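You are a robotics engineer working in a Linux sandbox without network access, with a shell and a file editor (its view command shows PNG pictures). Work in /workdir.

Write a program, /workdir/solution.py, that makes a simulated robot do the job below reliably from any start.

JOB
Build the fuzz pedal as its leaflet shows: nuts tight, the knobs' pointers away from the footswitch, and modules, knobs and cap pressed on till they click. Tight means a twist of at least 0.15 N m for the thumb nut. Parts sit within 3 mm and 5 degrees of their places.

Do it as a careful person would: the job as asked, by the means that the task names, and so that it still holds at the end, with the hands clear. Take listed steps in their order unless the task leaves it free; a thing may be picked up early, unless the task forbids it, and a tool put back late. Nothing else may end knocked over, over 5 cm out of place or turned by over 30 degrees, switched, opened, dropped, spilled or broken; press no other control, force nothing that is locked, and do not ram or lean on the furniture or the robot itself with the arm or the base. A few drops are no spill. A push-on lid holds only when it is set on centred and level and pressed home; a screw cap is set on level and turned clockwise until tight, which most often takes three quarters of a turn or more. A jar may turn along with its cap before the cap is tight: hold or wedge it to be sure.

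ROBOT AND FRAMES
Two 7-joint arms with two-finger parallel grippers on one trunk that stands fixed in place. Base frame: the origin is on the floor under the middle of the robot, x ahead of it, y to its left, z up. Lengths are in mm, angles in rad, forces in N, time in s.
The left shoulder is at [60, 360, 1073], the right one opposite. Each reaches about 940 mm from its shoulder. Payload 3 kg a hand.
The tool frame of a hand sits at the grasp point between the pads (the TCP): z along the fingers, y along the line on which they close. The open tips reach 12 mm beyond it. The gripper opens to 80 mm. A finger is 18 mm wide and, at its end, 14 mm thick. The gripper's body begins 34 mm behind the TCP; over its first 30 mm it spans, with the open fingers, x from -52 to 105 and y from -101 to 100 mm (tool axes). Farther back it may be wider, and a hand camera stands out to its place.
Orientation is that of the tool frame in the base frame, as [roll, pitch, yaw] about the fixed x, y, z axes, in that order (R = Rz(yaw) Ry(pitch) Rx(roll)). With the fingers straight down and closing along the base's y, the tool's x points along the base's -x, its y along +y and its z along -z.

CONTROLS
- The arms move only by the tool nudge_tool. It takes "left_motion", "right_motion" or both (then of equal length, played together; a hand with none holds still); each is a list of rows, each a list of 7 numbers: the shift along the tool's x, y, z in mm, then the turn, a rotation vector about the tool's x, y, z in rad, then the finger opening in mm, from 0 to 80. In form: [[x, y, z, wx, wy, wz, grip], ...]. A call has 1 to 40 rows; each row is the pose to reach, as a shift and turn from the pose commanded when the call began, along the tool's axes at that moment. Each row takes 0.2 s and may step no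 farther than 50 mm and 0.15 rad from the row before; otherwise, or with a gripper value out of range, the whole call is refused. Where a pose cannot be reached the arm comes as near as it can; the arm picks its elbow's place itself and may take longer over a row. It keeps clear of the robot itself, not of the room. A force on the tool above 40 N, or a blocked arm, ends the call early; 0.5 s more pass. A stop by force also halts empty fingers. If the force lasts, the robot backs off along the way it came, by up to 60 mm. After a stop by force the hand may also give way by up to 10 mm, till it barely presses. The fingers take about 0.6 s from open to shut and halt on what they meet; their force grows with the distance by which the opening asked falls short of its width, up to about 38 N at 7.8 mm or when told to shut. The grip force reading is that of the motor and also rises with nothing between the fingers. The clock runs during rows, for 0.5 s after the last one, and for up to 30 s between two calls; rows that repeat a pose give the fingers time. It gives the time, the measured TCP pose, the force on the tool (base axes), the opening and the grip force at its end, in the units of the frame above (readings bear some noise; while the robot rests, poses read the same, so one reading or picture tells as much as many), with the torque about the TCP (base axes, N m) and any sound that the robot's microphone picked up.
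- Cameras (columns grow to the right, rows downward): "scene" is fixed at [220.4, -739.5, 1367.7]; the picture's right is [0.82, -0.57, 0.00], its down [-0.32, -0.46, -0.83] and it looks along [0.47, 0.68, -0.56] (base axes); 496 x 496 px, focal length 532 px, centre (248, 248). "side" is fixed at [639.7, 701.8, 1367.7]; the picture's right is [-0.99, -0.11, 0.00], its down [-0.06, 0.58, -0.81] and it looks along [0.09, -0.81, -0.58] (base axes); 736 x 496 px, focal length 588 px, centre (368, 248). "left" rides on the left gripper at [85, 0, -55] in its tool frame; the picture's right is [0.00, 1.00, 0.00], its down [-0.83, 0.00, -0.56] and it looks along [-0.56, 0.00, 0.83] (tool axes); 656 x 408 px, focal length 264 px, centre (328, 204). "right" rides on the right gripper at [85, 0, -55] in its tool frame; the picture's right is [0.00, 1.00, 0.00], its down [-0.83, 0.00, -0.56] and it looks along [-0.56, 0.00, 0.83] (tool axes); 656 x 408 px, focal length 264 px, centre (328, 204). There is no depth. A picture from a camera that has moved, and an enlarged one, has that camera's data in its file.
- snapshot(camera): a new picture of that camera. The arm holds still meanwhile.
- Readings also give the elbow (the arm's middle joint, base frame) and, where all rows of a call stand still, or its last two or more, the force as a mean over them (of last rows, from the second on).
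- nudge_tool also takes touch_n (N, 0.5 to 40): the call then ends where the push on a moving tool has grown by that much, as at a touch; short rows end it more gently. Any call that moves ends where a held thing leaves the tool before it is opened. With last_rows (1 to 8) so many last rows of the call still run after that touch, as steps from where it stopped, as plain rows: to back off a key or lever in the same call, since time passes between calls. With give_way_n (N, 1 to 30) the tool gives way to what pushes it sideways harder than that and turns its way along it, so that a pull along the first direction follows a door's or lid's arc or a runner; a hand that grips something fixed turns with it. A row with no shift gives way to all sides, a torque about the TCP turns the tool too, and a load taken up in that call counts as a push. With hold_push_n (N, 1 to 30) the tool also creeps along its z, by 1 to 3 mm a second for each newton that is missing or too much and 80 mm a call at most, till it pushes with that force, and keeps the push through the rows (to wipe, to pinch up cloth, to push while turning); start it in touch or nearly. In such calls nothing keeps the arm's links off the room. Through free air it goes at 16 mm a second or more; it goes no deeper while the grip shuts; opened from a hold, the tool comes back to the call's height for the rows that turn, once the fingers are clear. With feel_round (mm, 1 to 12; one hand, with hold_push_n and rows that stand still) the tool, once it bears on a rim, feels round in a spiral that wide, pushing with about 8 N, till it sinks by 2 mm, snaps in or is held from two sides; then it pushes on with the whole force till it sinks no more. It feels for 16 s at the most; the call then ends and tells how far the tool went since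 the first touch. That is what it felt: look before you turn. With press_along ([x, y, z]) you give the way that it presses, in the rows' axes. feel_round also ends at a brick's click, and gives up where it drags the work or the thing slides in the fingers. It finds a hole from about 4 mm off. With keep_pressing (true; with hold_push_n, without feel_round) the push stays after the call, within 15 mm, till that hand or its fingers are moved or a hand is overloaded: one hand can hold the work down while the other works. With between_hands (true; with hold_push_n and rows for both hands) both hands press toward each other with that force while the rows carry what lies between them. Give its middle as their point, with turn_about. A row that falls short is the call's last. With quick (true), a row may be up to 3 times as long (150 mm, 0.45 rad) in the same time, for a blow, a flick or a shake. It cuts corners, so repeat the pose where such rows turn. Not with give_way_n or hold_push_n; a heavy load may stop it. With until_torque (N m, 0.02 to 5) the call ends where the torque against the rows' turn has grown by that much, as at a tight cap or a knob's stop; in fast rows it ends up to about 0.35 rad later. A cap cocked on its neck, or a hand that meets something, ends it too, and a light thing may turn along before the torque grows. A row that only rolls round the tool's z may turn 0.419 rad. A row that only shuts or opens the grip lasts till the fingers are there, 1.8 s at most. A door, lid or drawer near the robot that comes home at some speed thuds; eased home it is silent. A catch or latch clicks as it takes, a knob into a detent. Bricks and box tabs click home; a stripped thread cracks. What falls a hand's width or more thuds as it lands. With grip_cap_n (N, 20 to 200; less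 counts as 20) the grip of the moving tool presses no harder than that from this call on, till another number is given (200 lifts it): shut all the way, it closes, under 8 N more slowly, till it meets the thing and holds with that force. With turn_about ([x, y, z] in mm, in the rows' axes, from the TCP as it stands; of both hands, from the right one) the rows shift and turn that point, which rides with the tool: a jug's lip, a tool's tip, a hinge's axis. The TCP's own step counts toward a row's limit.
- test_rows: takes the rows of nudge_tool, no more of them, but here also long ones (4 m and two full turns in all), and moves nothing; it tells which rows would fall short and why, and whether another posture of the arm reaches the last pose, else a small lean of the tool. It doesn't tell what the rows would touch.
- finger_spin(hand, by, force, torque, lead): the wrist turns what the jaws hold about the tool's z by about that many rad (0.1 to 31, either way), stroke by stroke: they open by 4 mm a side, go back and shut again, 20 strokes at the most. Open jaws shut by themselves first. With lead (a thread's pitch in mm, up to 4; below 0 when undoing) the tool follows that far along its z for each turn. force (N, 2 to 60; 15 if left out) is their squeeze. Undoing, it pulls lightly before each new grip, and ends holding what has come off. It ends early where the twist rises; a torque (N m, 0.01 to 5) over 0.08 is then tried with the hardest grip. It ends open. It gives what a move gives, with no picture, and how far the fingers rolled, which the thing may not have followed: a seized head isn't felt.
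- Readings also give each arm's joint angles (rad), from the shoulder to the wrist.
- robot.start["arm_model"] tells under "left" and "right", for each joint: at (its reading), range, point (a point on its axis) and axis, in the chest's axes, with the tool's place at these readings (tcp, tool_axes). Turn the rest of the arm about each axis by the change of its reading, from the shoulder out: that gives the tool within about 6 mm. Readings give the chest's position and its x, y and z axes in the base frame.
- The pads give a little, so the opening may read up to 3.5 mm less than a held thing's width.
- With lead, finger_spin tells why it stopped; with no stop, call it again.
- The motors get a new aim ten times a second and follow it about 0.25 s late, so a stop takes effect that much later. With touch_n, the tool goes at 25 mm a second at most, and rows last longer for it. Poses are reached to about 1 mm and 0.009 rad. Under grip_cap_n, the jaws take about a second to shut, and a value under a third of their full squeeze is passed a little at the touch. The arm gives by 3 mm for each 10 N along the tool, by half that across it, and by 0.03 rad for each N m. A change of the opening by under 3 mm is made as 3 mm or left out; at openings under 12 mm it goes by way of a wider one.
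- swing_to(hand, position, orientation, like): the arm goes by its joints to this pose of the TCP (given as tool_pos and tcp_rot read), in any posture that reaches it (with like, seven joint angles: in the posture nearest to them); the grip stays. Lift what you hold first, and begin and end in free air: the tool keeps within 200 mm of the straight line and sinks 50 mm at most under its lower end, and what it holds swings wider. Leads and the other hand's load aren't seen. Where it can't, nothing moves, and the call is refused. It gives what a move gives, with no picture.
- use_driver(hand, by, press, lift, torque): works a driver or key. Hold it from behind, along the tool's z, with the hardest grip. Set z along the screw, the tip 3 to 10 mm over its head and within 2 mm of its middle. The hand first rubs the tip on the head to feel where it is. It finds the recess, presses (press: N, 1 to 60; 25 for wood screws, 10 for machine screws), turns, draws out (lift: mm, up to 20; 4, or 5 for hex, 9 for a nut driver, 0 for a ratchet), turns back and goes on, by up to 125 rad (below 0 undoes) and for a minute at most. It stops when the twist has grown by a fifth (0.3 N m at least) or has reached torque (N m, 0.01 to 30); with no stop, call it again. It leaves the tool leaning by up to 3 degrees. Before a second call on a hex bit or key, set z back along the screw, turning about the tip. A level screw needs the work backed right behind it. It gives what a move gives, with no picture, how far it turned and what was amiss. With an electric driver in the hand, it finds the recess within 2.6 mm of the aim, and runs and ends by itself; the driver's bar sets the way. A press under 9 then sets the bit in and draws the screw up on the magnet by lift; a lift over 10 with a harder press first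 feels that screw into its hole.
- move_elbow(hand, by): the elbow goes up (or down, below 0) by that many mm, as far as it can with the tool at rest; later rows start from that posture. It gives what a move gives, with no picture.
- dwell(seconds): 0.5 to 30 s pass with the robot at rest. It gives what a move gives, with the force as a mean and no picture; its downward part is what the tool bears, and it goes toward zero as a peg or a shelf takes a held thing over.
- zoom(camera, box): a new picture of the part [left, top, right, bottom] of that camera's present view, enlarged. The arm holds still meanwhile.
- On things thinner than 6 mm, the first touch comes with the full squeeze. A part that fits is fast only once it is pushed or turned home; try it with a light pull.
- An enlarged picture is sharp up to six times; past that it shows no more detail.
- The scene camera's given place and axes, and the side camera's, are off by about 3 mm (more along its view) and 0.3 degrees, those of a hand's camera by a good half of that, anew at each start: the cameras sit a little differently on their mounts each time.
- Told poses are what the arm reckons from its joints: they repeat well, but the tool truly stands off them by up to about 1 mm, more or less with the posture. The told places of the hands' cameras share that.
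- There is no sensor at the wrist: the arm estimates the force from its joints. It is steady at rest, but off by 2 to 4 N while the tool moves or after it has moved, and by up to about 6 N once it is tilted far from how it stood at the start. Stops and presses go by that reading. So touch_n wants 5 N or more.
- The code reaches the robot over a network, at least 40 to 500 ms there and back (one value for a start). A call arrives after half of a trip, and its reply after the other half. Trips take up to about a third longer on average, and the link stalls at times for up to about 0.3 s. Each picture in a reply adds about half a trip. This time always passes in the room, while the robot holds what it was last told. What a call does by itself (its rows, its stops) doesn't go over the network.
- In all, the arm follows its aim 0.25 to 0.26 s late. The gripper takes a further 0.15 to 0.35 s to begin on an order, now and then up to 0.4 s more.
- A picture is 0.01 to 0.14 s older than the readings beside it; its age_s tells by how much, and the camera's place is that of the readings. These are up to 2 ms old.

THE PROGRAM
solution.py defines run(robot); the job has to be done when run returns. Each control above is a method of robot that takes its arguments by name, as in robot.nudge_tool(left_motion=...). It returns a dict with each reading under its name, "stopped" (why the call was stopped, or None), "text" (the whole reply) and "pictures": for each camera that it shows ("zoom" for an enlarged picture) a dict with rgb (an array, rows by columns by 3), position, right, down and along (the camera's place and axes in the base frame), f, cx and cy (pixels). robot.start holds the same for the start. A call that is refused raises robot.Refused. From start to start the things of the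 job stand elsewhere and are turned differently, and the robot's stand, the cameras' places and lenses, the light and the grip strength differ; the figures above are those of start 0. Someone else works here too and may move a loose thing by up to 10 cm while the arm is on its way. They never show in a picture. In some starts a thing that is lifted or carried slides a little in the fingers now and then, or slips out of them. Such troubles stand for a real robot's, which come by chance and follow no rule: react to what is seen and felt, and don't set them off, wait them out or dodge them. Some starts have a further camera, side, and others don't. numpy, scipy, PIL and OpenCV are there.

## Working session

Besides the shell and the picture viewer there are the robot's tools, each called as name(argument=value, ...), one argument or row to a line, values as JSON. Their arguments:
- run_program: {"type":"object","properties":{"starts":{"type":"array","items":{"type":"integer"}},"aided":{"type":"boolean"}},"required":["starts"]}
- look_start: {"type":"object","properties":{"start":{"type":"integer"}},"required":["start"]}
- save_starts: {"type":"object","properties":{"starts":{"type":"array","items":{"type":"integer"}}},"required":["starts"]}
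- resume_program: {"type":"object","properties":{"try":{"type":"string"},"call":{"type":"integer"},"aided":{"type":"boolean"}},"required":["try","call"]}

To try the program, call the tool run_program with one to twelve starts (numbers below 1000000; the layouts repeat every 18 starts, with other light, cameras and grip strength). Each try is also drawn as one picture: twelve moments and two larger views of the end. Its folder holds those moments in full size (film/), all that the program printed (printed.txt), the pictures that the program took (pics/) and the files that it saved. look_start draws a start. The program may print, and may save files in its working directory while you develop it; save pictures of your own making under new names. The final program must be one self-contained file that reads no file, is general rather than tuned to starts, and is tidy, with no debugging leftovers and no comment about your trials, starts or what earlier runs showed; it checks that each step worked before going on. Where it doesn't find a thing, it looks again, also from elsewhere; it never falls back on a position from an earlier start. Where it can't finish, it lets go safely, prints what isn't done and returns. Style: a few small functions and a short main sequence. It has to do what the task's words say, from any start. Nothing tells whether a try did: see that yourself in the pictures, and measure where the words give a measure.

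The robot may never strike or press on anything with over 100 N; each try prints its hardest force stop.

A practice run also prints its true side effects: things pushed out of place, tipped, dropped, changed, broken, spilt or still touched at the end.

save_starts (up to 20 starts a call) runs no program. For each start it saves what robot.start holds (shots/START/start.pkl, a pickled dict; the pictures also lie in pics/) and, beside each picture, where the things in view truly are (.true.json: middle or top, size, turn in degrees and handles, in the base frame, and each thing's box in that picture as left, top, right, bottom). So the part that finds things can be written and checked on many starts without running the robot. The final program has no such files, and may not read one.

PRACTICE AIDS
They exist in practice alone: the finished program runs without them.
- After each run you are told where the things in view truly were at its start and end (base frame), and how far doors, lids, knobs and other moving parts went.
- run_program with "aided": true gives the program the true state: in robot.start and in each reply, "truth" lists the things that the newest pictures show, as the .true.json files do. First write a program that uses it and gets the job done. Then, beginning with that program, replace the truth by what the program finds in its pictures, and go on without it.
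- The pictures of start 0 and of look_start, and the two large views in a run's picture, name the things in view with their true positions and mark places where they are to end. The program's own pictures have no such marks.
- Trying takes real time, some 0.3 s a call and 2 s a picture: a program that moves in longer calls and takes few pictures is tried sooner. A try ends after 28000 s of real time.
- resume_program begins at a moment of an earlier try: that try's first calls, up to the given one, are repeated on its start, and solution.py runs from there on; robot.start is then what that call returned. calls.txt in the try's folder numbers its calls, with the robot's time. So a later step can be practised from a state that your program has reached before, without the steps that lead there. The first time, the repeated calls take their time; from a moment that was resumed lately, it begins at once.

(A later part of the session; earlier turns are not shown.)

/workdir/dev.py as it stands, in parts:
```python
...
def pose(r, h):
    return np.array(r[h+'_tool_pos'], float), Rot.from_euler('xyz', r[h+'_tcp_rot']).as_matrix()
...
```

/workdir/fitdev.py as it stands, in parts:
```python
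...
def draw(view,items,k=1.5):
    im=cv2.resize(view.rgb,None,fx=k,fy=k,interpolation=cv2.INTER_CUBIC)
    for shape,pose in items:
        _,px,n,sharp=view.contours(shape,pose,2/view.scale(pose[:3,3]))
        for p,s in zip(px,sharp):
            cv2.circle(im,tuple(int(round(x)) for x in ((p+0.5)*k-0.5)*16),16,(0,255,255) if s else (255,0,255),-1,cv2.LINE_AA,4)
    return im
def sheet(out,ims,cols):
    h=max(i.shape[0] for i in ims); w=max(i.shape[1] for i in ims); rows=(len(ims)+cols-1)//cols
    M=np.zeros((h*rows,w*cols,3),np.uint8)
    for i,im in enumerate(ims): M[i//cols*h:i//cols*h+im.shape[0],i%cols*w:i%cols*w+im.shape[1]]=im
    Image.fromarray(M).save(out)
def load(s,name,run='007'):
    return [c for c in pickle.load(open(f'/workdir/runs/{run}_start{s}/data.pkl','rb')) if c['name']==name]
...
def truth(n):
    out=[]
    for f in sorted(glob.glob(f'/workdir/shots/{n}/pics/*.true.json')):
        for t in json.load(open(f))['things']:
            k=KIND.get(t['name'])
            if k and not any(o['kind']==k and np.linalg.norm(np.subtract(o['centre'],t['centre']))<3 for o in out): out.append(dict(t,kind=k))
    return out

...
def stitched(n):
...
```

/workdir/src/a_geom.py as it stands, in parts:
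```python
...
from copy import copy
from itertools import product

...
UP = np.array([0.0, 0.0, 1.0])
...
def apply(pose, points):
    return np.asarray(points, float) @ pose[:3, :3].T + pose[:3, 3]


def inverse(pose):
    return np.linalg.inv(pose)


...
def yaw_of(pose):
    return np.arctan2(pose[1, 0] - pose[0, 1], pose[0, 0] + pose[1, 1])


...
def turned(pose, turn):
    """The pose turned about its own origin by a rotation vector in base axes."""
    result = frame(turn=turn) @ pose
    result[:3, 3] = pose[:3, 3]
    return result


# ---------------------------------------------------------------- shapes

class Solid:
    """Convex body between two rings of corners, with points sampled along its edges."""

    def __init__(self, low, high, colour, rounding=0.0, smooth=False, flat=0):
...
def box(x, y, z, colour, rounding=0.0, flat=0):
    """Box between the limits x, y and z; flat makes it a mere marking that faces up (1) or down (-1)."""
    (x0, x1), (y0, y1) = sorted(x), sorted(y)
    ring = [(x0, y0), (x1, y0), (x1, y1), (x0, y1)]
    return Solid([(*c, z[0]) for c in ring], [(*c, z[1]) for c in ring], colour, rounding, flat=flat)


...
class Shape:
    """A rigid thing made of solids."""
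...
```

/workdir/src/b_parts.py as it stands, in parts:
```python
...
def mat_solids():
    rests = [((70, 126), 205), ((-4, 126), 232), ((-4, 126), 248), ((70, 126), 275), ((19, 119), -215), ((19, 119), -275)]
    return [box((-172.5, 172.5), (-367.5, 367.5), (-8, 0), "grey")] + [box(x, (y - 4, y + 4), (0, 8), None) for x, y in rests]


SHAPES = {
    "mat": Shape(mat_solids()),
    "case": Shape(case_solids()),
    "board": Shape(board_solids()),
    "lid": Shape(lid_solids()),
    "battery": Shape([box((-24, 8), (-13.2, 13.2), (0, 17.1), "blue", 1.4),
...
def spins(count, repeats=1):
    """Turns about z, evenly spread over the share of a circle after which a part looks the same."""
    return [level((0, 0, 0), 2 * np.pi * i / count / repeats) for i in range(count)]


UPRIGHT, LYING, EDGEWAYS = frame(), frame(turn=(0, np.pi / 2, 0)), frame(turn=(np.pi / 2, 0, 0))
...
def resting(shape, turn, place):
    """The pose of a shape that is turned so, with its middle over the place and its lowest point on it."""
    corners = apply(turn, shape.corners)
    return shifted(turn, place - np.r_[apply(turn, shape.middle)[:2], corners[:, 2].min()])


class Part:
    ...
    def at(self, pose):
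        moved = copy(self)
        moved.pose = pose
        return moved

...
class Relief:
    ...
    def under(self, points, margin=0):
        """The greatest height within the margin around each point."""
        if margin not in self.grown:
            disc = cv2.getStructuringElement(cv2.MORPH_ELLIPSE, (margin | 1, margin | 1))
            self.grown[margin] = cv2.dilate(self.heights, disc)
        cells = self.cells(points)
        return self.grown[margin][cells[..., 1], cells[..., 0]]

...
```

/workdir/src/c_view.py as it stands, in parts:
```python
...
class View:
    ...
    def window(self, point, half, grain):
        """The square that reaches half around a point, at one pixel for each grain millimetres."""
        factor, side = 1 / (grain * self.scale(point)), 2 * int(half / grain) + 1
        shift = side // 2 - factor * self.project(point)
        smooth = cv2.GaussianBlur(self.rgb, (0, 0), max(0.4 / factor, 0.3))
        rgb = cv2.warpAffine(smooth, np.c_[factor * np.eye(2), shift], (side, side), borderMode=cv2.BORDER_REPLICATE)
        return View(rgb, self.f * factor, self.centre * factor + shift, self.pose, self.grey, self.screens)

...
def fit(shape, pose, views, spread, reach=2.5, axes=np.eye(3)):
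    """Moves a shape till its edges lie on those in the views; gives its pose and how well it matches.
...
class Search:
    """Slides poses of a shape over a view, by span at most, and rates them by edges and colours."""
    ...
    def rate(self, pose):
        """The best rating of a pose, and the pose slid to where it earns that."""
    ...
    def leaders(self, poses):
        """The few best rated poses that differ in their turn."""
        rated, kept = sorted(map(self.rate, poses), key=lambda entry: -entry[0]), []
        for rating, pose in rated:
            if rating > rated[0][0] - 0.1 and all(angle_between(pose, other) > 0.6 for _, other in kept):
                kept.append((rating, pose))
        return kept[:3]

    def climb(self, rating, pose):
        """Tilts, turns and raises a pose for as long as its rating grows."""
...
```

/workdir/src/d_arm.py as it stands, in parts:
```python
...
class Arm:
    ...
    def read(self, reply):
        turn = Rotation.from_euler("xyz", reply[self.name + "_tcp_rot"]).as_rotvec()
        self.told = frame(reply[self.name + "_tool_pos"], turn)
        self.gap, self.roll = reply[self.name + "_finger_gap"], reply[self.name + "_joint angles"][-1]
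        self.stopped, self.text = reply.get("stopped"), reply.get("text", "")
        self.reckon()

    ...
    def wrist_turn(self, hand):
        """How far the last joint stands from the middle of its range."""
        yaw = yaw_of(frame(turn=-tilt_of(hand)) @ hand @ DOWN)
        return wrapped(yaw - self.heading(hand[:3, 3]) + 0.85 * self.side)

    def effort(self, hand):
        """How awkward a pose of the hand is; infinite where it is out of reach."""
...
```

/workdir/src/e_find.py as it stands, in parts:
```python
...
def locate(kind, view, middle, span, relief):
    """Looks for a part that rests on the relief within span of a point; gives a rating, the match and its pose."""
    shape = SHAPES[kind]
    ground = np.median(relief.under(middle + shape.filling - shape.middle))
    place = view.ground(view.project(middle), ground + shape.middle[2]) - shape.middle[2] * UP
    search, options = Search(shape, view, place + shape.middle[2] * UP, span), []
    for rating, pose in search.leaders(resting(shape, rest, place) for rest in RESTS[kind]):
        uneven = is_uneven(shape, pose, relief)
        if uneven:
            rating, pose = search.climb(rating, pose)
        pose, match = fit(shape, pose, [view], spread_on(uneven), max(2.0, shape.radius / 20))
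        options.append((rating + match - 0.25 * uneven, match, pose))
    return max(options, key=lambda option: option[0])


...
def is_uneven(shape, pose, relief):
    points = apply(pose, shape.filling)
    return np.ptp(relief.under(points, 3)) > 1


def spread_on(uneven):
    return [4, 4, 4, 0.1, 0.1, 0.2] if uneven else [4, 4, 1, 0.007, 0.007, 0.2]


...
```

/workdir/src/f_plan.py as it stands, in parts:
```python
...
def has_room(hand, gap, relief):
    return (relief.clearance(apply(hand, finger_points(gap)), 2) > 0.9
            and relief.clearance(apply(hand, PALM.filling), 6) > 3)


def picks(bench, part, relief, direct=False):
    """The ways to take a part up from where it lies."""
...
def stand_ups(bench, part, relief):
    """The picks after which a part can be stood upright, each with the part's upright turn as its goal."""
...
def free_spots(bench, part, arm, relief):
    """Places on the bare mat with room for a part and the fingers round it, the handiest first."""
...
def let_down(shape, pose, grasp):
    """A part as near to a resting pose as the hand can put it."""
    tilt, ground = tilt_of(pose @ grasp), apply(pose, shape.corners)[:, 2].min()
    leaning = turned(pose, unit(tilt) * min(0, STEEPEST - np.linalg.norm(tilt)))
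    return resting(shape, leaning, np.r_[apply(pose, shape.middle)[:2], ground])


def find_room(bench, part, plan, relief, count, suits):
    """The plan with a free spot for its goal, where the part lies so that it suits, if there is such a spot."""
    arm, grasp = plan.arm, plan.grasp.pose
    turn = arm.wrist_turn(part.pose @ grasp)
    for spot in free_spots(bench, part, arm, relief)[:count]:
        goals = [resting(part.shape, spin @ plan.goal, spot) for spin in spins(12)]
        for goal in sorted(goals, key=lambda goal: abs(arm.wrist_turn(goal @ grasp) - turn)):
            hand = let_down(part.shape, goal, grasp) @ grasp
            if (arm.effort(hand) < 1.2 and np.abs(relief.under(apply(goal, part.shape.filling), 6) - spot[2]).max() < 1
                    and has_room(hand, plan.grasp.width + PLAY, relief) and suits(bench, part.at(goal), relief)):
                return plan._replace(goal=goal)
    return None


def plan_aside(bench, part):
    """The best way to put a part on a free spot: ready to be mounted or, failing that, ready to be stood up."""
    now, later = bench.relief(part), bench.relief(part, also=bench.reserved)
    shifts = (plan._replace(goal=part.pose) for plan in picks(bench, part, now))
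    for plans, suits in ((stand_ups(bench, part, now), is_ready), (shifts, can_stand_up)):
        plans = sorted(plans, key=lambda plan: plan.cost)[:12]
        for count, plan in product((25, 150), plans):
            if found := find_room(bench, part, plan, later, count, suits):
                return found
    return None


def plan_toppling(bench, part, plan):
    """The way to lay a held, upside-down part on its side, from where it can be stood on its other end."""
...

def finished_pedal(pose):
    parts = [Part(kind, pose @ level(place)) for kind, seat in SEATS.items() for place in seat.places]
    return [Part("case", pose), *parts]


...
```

```bash
cd /workdir; cat fitdev.py | head -60; python3 - <<'EOF'
exec(open('/workdir/fitdev.py').read()); exec(open('/workdir/src/e_find.py').read())
ims=[]
for n in (11,2,0,5):
    views=stitched(n); m,ps=pickle.load(open(f'v/found{n}.pkl','rb')); v=views[0] if views[0].eye[1]>0 else views[1]
    w=v.window(apply(m,(50,240,0)),110,0.45)
    ims+=[draw(w,[(SHAPES['mat'],m)],1)]
sheet('v/a.png',ims,2)
EOF
```

```text
import pickle, sys
from PIL import Image
exec(open('/workdir/src/a_geom.py').read()); exec(open('/workdir/src/b_parts.py').read()); exec(open('/workdir/src/c_view.py').read())
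np.set_printoptions(precision=2, suppress=True, linewidth=170)
_a=np.radians(34.25)
MOUNT=np.eye(4); MOUNT[:3,:3]=np.array([[0,1,0],[-np.cos(_a),0,-np.sin(_a)],[-np.sin(_a),0,np.cos(_a)]]).T; MOUNT[:3,3]=[85,0,-55]
def campose(c):
    T=np.eye(4); T[:3,:3]=Rotation.from_matrix(np.array([c['right'],c['down'],c['along']]).T).as_matrix(); T[:3,3]=c['position']; return T
def draw(view,items,k=1.5):
    im=cv2.resize(view.rgb,None,fx=k,fy=k,interpolation=cv2.INTER_CUBIC)
    for shape,pose in items:
        _,px,n,sharp=view.contours(shape,pose,2/view.scale(pose[:3,3]))
        for p,s in zip(px,sharp):
            cv2.circle(im,tuple(int(round(x)) for x in ((p+0.5)*k-0.5)*16),16,(0,255,255) if s else (255,0,255),-1,cv2.LINE_AA,4)
    return im
def sheet(out,ims,cols):
    h=max(i.shape[0] for i in ims); w=max(i.shape[1] for i in ims); rows=(len(ims)+cols-1)//cols
    M=np.zeros((h*rows,w*cols,3),np.uint8)
    for i,im in enumerate(ims): M[i//cols*h:i//cols*h+im.shape[0],i%cols*w:i%cols*w+im.shape[1]]=im
    Image.fromarray(M).save(out)
def load(s,name,run='007'):
    return [c for c in pickle.load(open(f'/workdir/runs/{run}_start{s}/data.pkl','rb')) if c['name']==name]
def survey(n):
    D=pickle.load(open(f'/workdir/runs/{"009" if n<9 else "010"}_start{n+18}/data.pkl','rb'))
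    for c in D: c['rgb']=cv2.imdecode(c['rgb'],1)
    return D
import json, glob
KIND={'nine volt battery':'battery','circuit board':'board','pedal lid':'lid','red clipping module':'red','yellow clipping module':'yellow','thumb nut':'nut','pedal knob':'knob','footswitch cap':'cap','pedal board':'mat','pedal case':'case'}
def truth(n):
    out=[]
    for f in sorted(glob.glob(f'/workdir/shots/{n}/pics/*.true.json')):
        for t in json.load(open(f))['things']:
            k=KIND.get(t['name'])
            if k and not any(o['kind']==k and np.linalg.norm(np.subtract(o['centre'],t['centre']))<3 for o in out): out.append(dict(t,kind=k))
    return out

def mkview(c,grey=np.array([60.,60,48]),pose=None): return View(c['rgb'],c['f'],(c['cx']-.5,c['cy']-.5),campose(c) if pose is None else pose,grey)
def stitched(n):
    D=survey(n); out=[]
    for h in ('left','right'):
        t=[c for c in D if c['name']=='tile' and c['hand']==h]; w=[c for c in D if c['name']=='wide' and c['hand']==h][0]['rgb']
        for c,(u,v) in zip(t,((88,30),(88,180),(328,30),(328,180))): c['rgb']=(c['rgb']*(w[v:v+150,u:u+240].mean((0,1))/c['rgb'].mean((0,1)))).clip(0,255).astype(np.uint8)
        rgb=np.vstack([np.hstack([t[0]['rgb'][:,:-2],t[2]['rgb'][:,1:]]),np.hstack([t[1]['rgb'][:,:-2],t[3]['rgb'][:,1:]])])
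        v=mkview(dict(t[0],rgb=rgb))
        g=np.array([[x,y,748] for x in range(590,920,10) for y in range(-250,250,10)]); px=v.project(g)[v.shows(g)].round().astype(int)
        S=cv2.blur(rgb,(5,5))[px[:,1],px[:,0]].astype(float); r=S[:,0]/(S[:,2]+1)
        v.grey=S[np.abs(r-np.percentile(r,35))<0.15].mean(0); out.append(v)
    return out
```

View /workdir/v/a.png

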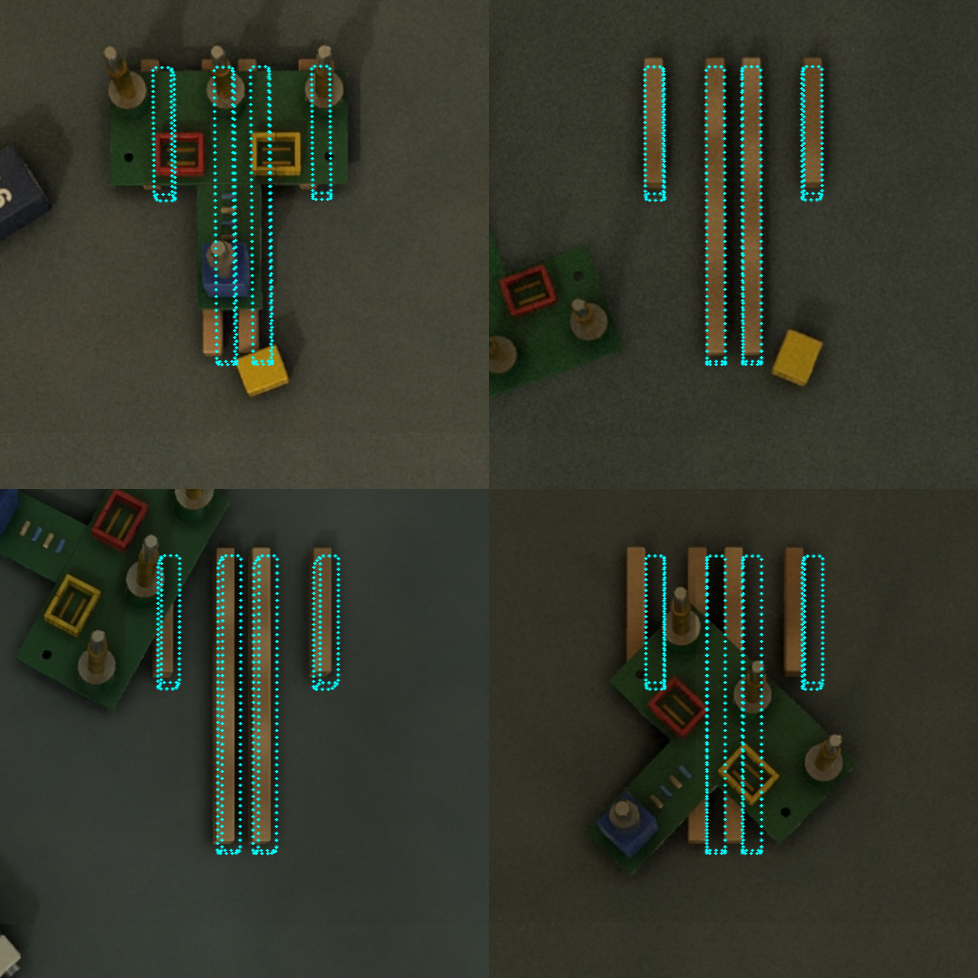

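```bash
cd /workdir; cat > t_rest.py <<'EOF'
exec(open('/workdir/fitdev.py').read()); exec(open('/workdir/src/e_find.py').read())
BR=Shape([box(x,(y-4,y+4),(0,8),'orange') for x,y in (((74,130),205),((0,130),232),((0,130),248),((74,130),275))])
LR=Shape([box(x,(y-4,y+4),(0,8),'orange') for x,y in (((23,123),-215),((23,123),-275))])
ims=[]
for n in range(18):
    views=stitched(n); m,ps=pickle.load(open(f'v/found{n}.pkl','rb')); line=f'L{n} {m[:3,3].round(1)} {np.degrees(yaw_of(m)):.1f} true {[t["centre"] for t in truth(n) if t["kind"]=="mat"]}'
    for S,side in((BR,1),(LR,-1)):
        v=[v for v in views if v.eye[1]*side>0][0]; v.screens=[(SHAPES[k],p) for k,p in ps if k in('lid','board')]
        p=Part('mat',m); p.shape=S
        s=Search(S,v,p.middle,16); r,pose=s.rate(m); pose,match=fit(S,pose,[v],[4,4,.05,.001,.001,.01],3)
        line+=f' | {(apply(pose,S.middle)-p.middle).round(1)} r {r:.2f} m {match:.2f}'
        if side<0 and n<12: ims.append(draw(v.window(p.middle,90,0.6),[(S,pose)],1))
    print(line)
sheet('v/a.png',ims,4)
EOF
OMP_NUM_THREADS=2 python3 t_rest.py
```

```text
L0 [ 752.1 -113.6  746.7] -0.2 true [[753.0, -114.0, 748.0]] | [-0.4  2.5 -0. ] r 0.77 m 0.76 | [-3.3  0.2 -0. ] r 0.93 m 0.89
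L1 [755.  -61.4 748.8] -0.1 true [[753.0, -64.0, 748.0]] | [ 0.3  4.6 -0. ] r 0.79 m 0.67 | [-2.9  0.4  0. ] r 1.05 m 0.85
L2 [753.1  -9.5 748.1] -0.0 true [[753.0, -14.0, 748.0]] | [0.1 0.2 0. ] r 0.80 m 0.77 | [11.7 14.3 -0. ] r 0.60 m 0.07
L3 [752.1  36.9 746. ] 0.3 true [[753.0, 36.0, 748.0]] | [0.2 3.1 0. ] r 0.79 m 0.49 | [-2.6 -0.   0. ] r 1.25 m 0.71
L4 [754.9  35.5 748.6] -0.1 true [[753.0, 36.0, 748.0]] | [-0.5  4.1  0. ] r 0.77 m 0.68 | [-3.   0.2 -0. ] r 1.33 m 1.00
L5 [752.7 -17.4 746.1] 0.0 true [[753.0, -14.0, 748.0]] | [-0.   8.3  0. ] r 0.76 m 0.77 | [14.9 14.8  0. ] r 0.60 m 0.00
L6 [749.8 -11.  747.1] -0.0 true [[753.0, -14.0, 748.0]] | [ 4.9  0.1 -0. ] r 0.80 m 0.80 | [13.  15.2 -0. ] r 0.60 m 0.06
L7 [751.7  86.4 747.8] -0.0 true [[753.0, 86.0, 748.0]] | [ 1.   2.6 -0. ] r 0.77 m 0.62 | [-2.7  0.4  0. ] r 0.77 m 0.74
L8 [752.1  84.6 748.4] 0.1 true [[753.0, 86.0, 748.0]] | [ 0.2  3.3 -0. ] r 0.79 m 0.72 | [-2.1  0.3 -0. ] r 1.23 m 0.95
L9 [751.8 -63.7 747.5] -0.2 true [[753.0, -64.0, 748.0]] | [-0.1  3.5 -0. ] r 0.79 m 0.69 | [13.  14.2 -0. ] r 0.60 m 0.09
L10 [ 752.3 -119.7  746.2] 0.1 true [] | [-2.5  7.8  0. ] r 0.76 m 0.80 | [14.8 14.8  0. ] r 0.60 m 0.00
L11 [752.9  35.2 749.5] 0.2 true [[753.0, 36.0, 748.0]] | [ 0.   5.9 -0. ] r 0.72 m 0.58 | [-3.9 -0.1  0. ] r 1.00 m 0.82
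L12 [753.2 -63.6 750.3] -0.0 true [[753.0, -64.0, 748.0]] | [-0.5  4.9 -0. ] r 0.76 m 0.64 | [13.9 14.2 -0. ] r 0.60 m 0.03
L13 [751.6 -13.9 745.9] -0.1 true [[753.0, -14.0, 748.0]] | [3.8 3.7 0. ] r 0.74 m 0.79 | [12.6 14.3 -0. ] r 0.60 m 0.02
L14 [753.   35.3 750.4] -0.1 true [[753.0, 36.0, 748.0]] | [ 0.   5.5 -0. ] r 0.80 m 0.71 | [12.6 15.8 -0. ] r 0.60 m 0.17
L15 [753.1  85.1 747.5] -0.2 true [[753.0, 86.0, 748.0]] | [ 0.1  6.2 -0. ] r 0.78 m 0.71 | [-4.4  0.2 -0. ] r 1.06 m 0.60
L16 [754.2 -64.9 745.3] 0.0 true [] | [-2.8  9.1 -0. ] r 0.80 m 0.72 | [-3.  -3.2  0. ] r 1.27 m 0.40
L17 [754.7  36.1 748.5] -0.1 true [[753.0, 36.0, 748.0]] | [-0.   6.1  0. ] r 0.79 m 0.64 | [-4.1 -0.2 -0. ] r 1.08 m 0.77
```

View /workdir/v/a.png

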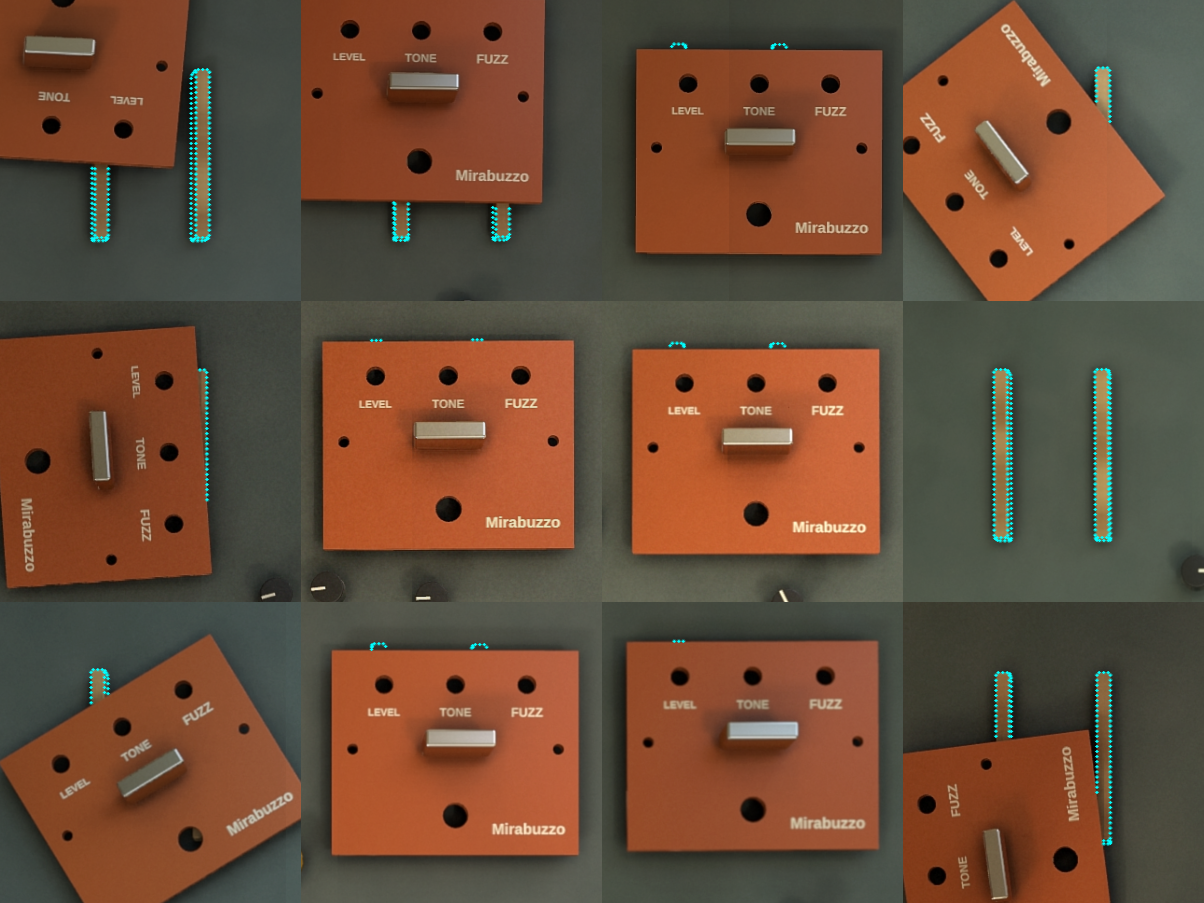

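```bash
cd /workdir; python3 - <<'EOF'
def sub(f,a,b):
    s=open(f).read(); assert s.count(a)==1,(f,a,s.count(a)); open(f,'w').write(s.replace(a,b))
sub('src/b_parts.py' if 'rests = ' in open('src/b_parts.py').read() else 'src/a_geom.py','''rests = [((70, 126), 205), ((-4, 126), 232), ((-4, 126), 248), ((70, 126), 275), ((19, 119), -215), ((19, 119), -275)]''','''rests = [((74, 130), 210), ((0, 130), 237), ((0, 130), 253), ((74, 130), 280), ((20, 120), -215), ((20, 120), -275)]''')
s=open('src/f_plan.py').read()
a=s.index('def find_room'); b=s.index('def plan_aside')
s=s[:a]+'''def landings(bench, part, plan, relief, count):
    """The plan with its goal on each of the handiest free spots, in every turn that the hand can reach."""
    arm, grasp = plan.arm, plan.grasp.pose
    turn = arm.wrist_turn(part.pose @ grasp)
    for spot in free_spots(bench, part, arm, relief)[:count]:
        goals = [resting(part.shape, spin @ plan.goal, spot) for spin in spins(12)]
        for goal in sorted(goals, key=lambda goal: abs(arm.wrist_turn(goal @ grasp) - turn)):
            hand = let_down(part.shape, goal, grasp) @ grasp
            if (arm.effort(hand) < 1.2 and np.abs(relief.under(apply(goal, part.shape.filling), 6) - spot[2]).max() < 1
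                    and has_room(hand, plan.grasp.width + PLAY, relief)):
                yield plan._replace(goal=goal)


def find_room(bench, part, plans, suits):
    """One of the plans with a free spot for its goal, where the part then lies so that it suits."""
    relief = bench.relief(part, also=bench.reserved)
    for (count, stride), plan in product(((25, 1), (200, 11)), sorted(plans, key=lambda plan: plan.cost)[:6]):
        for landing in islice(landings(bench, part, plan, relief, count), 0, 30 * stride, stride):
            if suits(bench, part.at(landing.goal), relief):
                return landing
    return None


'''+s[b:]
a=s.index('def plan_aside'); b=s.index('def finished_pedal')
s=s[:a]+'''def plan_aside(bench, part):
    """The best way to put a part on a free spot: ready to be mounted or, failing that, ready to be stood up."""
    relief = bench.relief(part)
    shifts = (plan._replace(goal=squared(part.pose)) for plan in picks(bench, part, relief))
    return find_room(bench, part, stand_ups(bench, part, relief), is_ready) or find_room(bench, part, shifts, can_stand_up)


def plan_toppling(bench, part, plan):
    """The way to lay a held, upside-down part on its side, from where it can be stood on its other end."""
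    return find_room(bench, part, [plan._replace(goal=inverse(plan.grasp.pose @ LYING))], can_stand_up)


'''+s[b:]
open('src/f_plan.py','w').write(s)
sub('src/a_geom.py','from itertools import product','from itertools import islice, product')
sub('src/a_geom.py','''    result[:3, 3] = pose[:3, 3]
    return result
''','''    result[:3, 3] = pose[:3, 3]
    return result


def squared(pose):
    """The pose tipped till its steepest axis is plumb."""
    axis = pose[:3, np.abs(pose[2, :3]).argmax()]
    return turned(pose, Rotation.align_vectors(np.sign(axis[2]) * UP, axis)[0].as_rotvec())
''')
EOF
export OMP_NUM_THREADS=1; (python3 t_survey.py 0 1 2 3 4 5 6 7 8 > o1.txt 2>&1 & python3 t_survey.py 9 10 11 12 13 14 15 16 17 > o2.txt 2>&1; wait); cat o1.txt o2.txt | cut -c1-250
(timeout 200 python3 t_plan.py 0 1 2 3 4 5 6 7 8 > o1.txt 2>&1 & timeout 200 python3 t_plan.py 9 10 11 12 13 14 15 16 17 > o2.txt 2>&1; wait); cat o1.txt o2.txt | cut -c1-400
```

```text
L0 mat [ 753. -116.  745.] case 2.19 [0.88] lid 1.71 boar 1.50 batt 2.03 BAD(e2 dy-0 lean4/0) [0.93] nut 2.03 1.88 [1.22] red 2.18 yell 2.39 [1.40] cap 1.82 [1.15] knob 2.03 1.71 1.60 [1.29] 9s
L1 mat [755. -62. 749.] case 2.19 [0.92] lid 1.75 boar 1.17 batt 1.81 BAD(e4 dy0 lean7/0) [0.92] nut 2.10 2.00 [1.22] red 2.28 yell 2.39 cap 1.77 [1.15] knob 2.06 1.96 1.62 [1.32] 10s
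L2 mat [753. -14. 748.] case 2.12 [0.97] lid 1.91 boar 1.43 batt 2.07 [1.02] nut 2.45 2.06 [1.26] red 2.17 yell 1.92 BAD(e4 dy5 lean0/90) cap 1.83 [1.20] knob 1.88 1.85 1.72 [1.41] 10s
L3 mat [752.  35. 746.] case 1.96 [0.99] lid 1.80 boar 1.33 batt 1.81 nut 1.87 1.85 [1.44] red 2.22 yell 2.05 cap 1.69 [1.16] knob 2.09 1.84 1.54 [1.02] 8s
L4 mat [755.  35. 749.] case 2.05 [0.97] lid 1.85 boar 1.52 batt 2.14 [0.92] nut 2.12 1.98 [1.44] red 2.31 yell 2.27 cap 1.77 [1.16] knob 1.93 1.89 1.66 [1.06] 9s
L5 mat [754. -14. 750.] case 2.09 [1.01] lid 1.87 boar 1.37 batt 1.94 nut 2.09 2.02 [1.49] red 2.34 yell 2.25 cap 1.89 [1.14] knob 1.83 1.68 1.59 [1.05] 8s
L6 mat [750. -16. 747.] case 2.11 [0.96] lid 1.83 boar 1.36 batt 2.05 [0.90] nut 2.08 2.02 [1.29] red 2.36 yell 2.07 cap 1.97 [1.14] knob 1.99 1.65 1.60 [1.27] 8s
L7 mat [752.  86. 748.] case 2.05 lid 1.80 [0.80] boar 1.15 BAD(e8 dy-2 lean2/10) batt 1.90 nut 1.88 1.84 [1.32] red 2.37 yell 2.36 cap 1.69 [1.17] knob 1.89 1.86 1.61 [1.31] 9s
L8 mat [752.  83. 748.] case 2.01 [0.91] lid 1.78 boar 1.33 batt 2.20 nut 1.83 1.81 [1.47] red 2.39 yell 2.36 cap 1.70 [1.16] knob 1.94 1.92 1.60 BAD(e5 dy7 lean0/28) [1.18] 9s
L9 mat [752. -65. 747.] case 2.13 [0.94] lid 1.83 boar 1.43 batt 2.06 [0.91] nut 1.95 1.94 [1.32] red 2.36 yell 2.22 cap 1.95 [1.16] knob 1.76 1.46 1.66 [1.29] 11s
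L10 mat [ 753. -117.  748.] case 2.00 [0.91] lid 1.80 boar 1.39 batt 2.11 [0.88] nut 1.87 BAD(e6 dy-93 lean0/0) 1.83 [1.25] red 2.34 BAD(e7 dy179 lean90/90) yell 2.15 [1.26] cap 1.72 [1.16] knob 1.86 1.77 1.40 [1.56] 9s
L11 mat [753.  35. 749.] case 2.09 [1.11] lid 1.89 boar 1.47 batt 1.94 [0.99] nut 1.96 1.83 [1.33] red 2.35 yell 2.04 BAD(e2 dy160 lean94/90) cap 1.84 [1.16] knob 1.87 1.84 1.72 [1.02] 9s
L12 mat [753. -64. 750.] case 2.13 [0.96] lid 1.83 boar 1.48 batt 2.02 [1.00] nut 2.01 1.93 [1.28] red 2.33 yell 2.33 cap 1.94 [1.19] knob 2.06 2.04 1.94 [1.04] 9s
L13 mat [752. -15. 746.] case 2.00 [0.89] lid 1.65 boar 1.52 batt 1.98 nut 1.96 1.78 [1.41] red 2.34 yell 2.38 cap 1.90 [1.20] knob 2.20 BAD(e5 dy14 lean0/0) 1.74 1.36 [1.44] 9s
L14 mat [753.  36. 751.] case 2.03 [0.97] lid 1.84 boar 1.23 BAD(e5 dy2 lean4/0) batt 2.09 [0.90] nut 1.97 1.90 [1.30] red 2.34 yell 2.12 cap 1.92 [1.16] knob 2.06 2.03 1.59 [1.19] 9s
L15 mat [753.  86. 747.] case 2.07 [0.96] lid 1.76 [0.90] boar 1.53 batt 2.08 nut 2.00 1.97 [1.30] red 2.07 yell 2.24 cap 1.98 [1.11] knob 2.02 1.95 1.76 [1.14] 10s
L16 mat [754. -68. 748.] case 2.19 [0.96] lid 1.91 boar 1.42 batt 2.02 nut 2.23 1.86 [1.38] red 2.20 yell 2.22 BAD(e6 dy-0 lean90/90) [1.29] cap 1.94 [1.14] knob 2.02 1.72 1.62 [1.27] 9s
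L17 mat [755.  37. 748.] case 2.08 [0.89] lid 1.75 boar 1.47 batt 2.13 nut 2.15 1.87 [1.41] red 2.19 yell 2.25 cap 1.70 [1.19] knob 1.81 1.73 1.61 [1.39] 9s
L0 [690.   0.] >yellow(r 0.42 d72) >cap(l 0.00 d79) >red(l 0.42 d42) | case r >board(l 0.08 d143) lid:1.0 2s
L1 [690.   0.] >yellow(r 0.01 d8 SHIFT) | case r >red(l 0.43 d16) >yellow(r 0.42 d10) 1s
L2 [690.   0.] >nut(l 0.00 d150) >red(l 0.42 d18) | case r 2s
L3 [690.   0.] >nut(l 0.00 d154) >cap(l 0.00 d86) >red(l 0.42 d20) | case l >yellow(l 0.42 d12) 2s
L4 [690.  24.] >red(r 0.42 d41) >cap(l 0.00 d63) >yellow(r 0.42 d12) | case l >board(l 0.13 d132) knob:0.8 2s
L5 [690.  24.] >nut(l 0.00 d119) >yellow(r 0.42 d91) | case r >red(l 0.42 d10) 1s
L6 [690.   0.] >red(r 0.00 d60 SHIFT) >knob(r 0.00 d18) >yellow(l 0.42 d13) | case r >red(r 0.42 d29) >nut(l 0.16 d109) 2s
L7 [690.   0.] >lid(l 0.01 d113) >yellow(l 0.42 d296) >cap(l 0.00 d123) >knob(r 0.00 d118) !!knob[868. -28. 756.] picks=0 lean 0 | case l >board(l 0.12 d159) >red(l 0.30 d120 SHIFT) >red(l 0.42 d9) >knob(r 0.55 d180) 4s
L8 [690.  12.] >red(r 0.42 d71) >yellow(r 0.00 d137 SHIFT) >cap(l 0.00 d94) | case l >yellow(r 0.42 d84) >nut(l 0.15 d96) 2s
L9 [690. -12.] >red(l 0.42 d161) >yellow(r 0.00 d17 SHIFT) | case r >yellow(r 0.42 d73) >knob(r 0.42 d37) >cap(l 0.30 d147) 2s
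L10 [690.  12.] !!knob[854.  -7. 757.] picks=0 lean 0 >red(r 0.42 d85) >yellow(r 0.00 d10 SHIFT) | case r >yellow(r 0.42 d22) >knob(r 0.55 d175) 2s
L11 [690.  12.] >red(r 0.42 d190) | case l >yellow(l 0.09 d22 SHIFT) >yellow(l 0.42 d10) >cap(r 0.30 d19) 2s
L12 [690.  24.] >red(l 0.42 d187) >yellow(r 0.42 d65) | case r >board(l 0.00 d132) >nut(l 0.42 d158) 2s
L13 [690.   0.] >red(r 0.42 d84) >yellow(l 0.42 d24) | case r 1s
L14 [690.  12.] >nut(r 0.01 d94) >red(r 0.42 d60) >yellow(r 0.42 d29) | case l >board(l 0.08 d47) >knob(r 0.00 d20) 3s
L15 [690.  24.] >lid(r 0.09 d129) >nut(r 0.01 d110) >nut(r 0.00 d85) | case l >red(l 0.45 d16) >yellow(l 0.15 d108 SHIFT) >yellow(l 0.42 d9) >knob(r 0.15 d13) knob:0.8 3s
L16 [690.   0.] >red(l 0.42 d32) !!yellow[844. 101. 755.] picks=0 lean 90 | case r >yellow(l 0.42 d125) 2s
L17 [690.   0.] >cap(l 0.00 d84) >yellow(r 0.42 d73) | case l >board(l 0.03 d114) >red(l 0.42 d4) lid:0.8 2s
```

```bash
cd /workdir; python3 - <<'EOF'
def sub(f,a,b):
    s=open(f).read(); assert s.count(a)==1,(f,a,s.count(a)); open(f,'w').write(s.replace(a,b))
sub('src/e_find.py','''    for rating, pose in search.leaders(resting(shape, rest, place) for rest in RESTS[kind]):
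        uneven = is_uneven(shape, pose, relief)
        if uneven:
            rating, pose = search.climb(rating, pose)
        pose, match = fit(shape, pose, [view], spread_on(uneven), max(2.0, shape.radius / 20))
        options.append((rating + match - 0.25 * uneven, match, pose))
''','''    for flat in search.leaders(resting(shape, rest, place) for rest in RESTS[kind]):
        for uneven in {False, is_uneven(shape, flat[1], relief)}:
            rating, pose = search.climb(*flat) if uneven else flat
            pose, match = fit(shape, pose, [view], spread_on(uneven), max(2.0, shape.radius / 20))
            options.append((rating + match - uneven * 3 / shape.radius, match, pose))
''')
EOF
export OMP_NUM_THREADS=1; (python3 t_survey.py 0 1 2 3 4 5 6 7 8 > o1.txt 2>&1 & python3 t_survey.py 9 10 11 12 13 14 15 16 17 > o2.txt 2>&1; wait); cat o1.txt o2.txt | grep -o "^L[0-9]*\|[a-z]* [0-9. ]* BAD([^)]*)\|MISSING" | tr '\n' ' '
```

```text
L0 batt 2.17 BAD(e2 dy-0 lean4/0) L1 L2 yell 1.92 BAD(e4 dy5 lean0/90) knob 1.97 BAD(e2 dy13 lean0/0) L3 L4 L5 L6 L7 boar 1.36 BAD(e8 dy-2 lean2/10) L8 knob 1.94 1.92 1.60 BAD(e5 dy7 lean0/28) L9 L10 nut 1.87 BAD(e6 dy-93 lean0/0) red 2.34 BAD(e7 dy179 lean90/90) L11 L12 L13 knob 2.20 BAD(e5 dy14 lean0/0) L14 L15 L16 yell 2.22 BAD(e6 dy-0 lean90/90) L17 
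```

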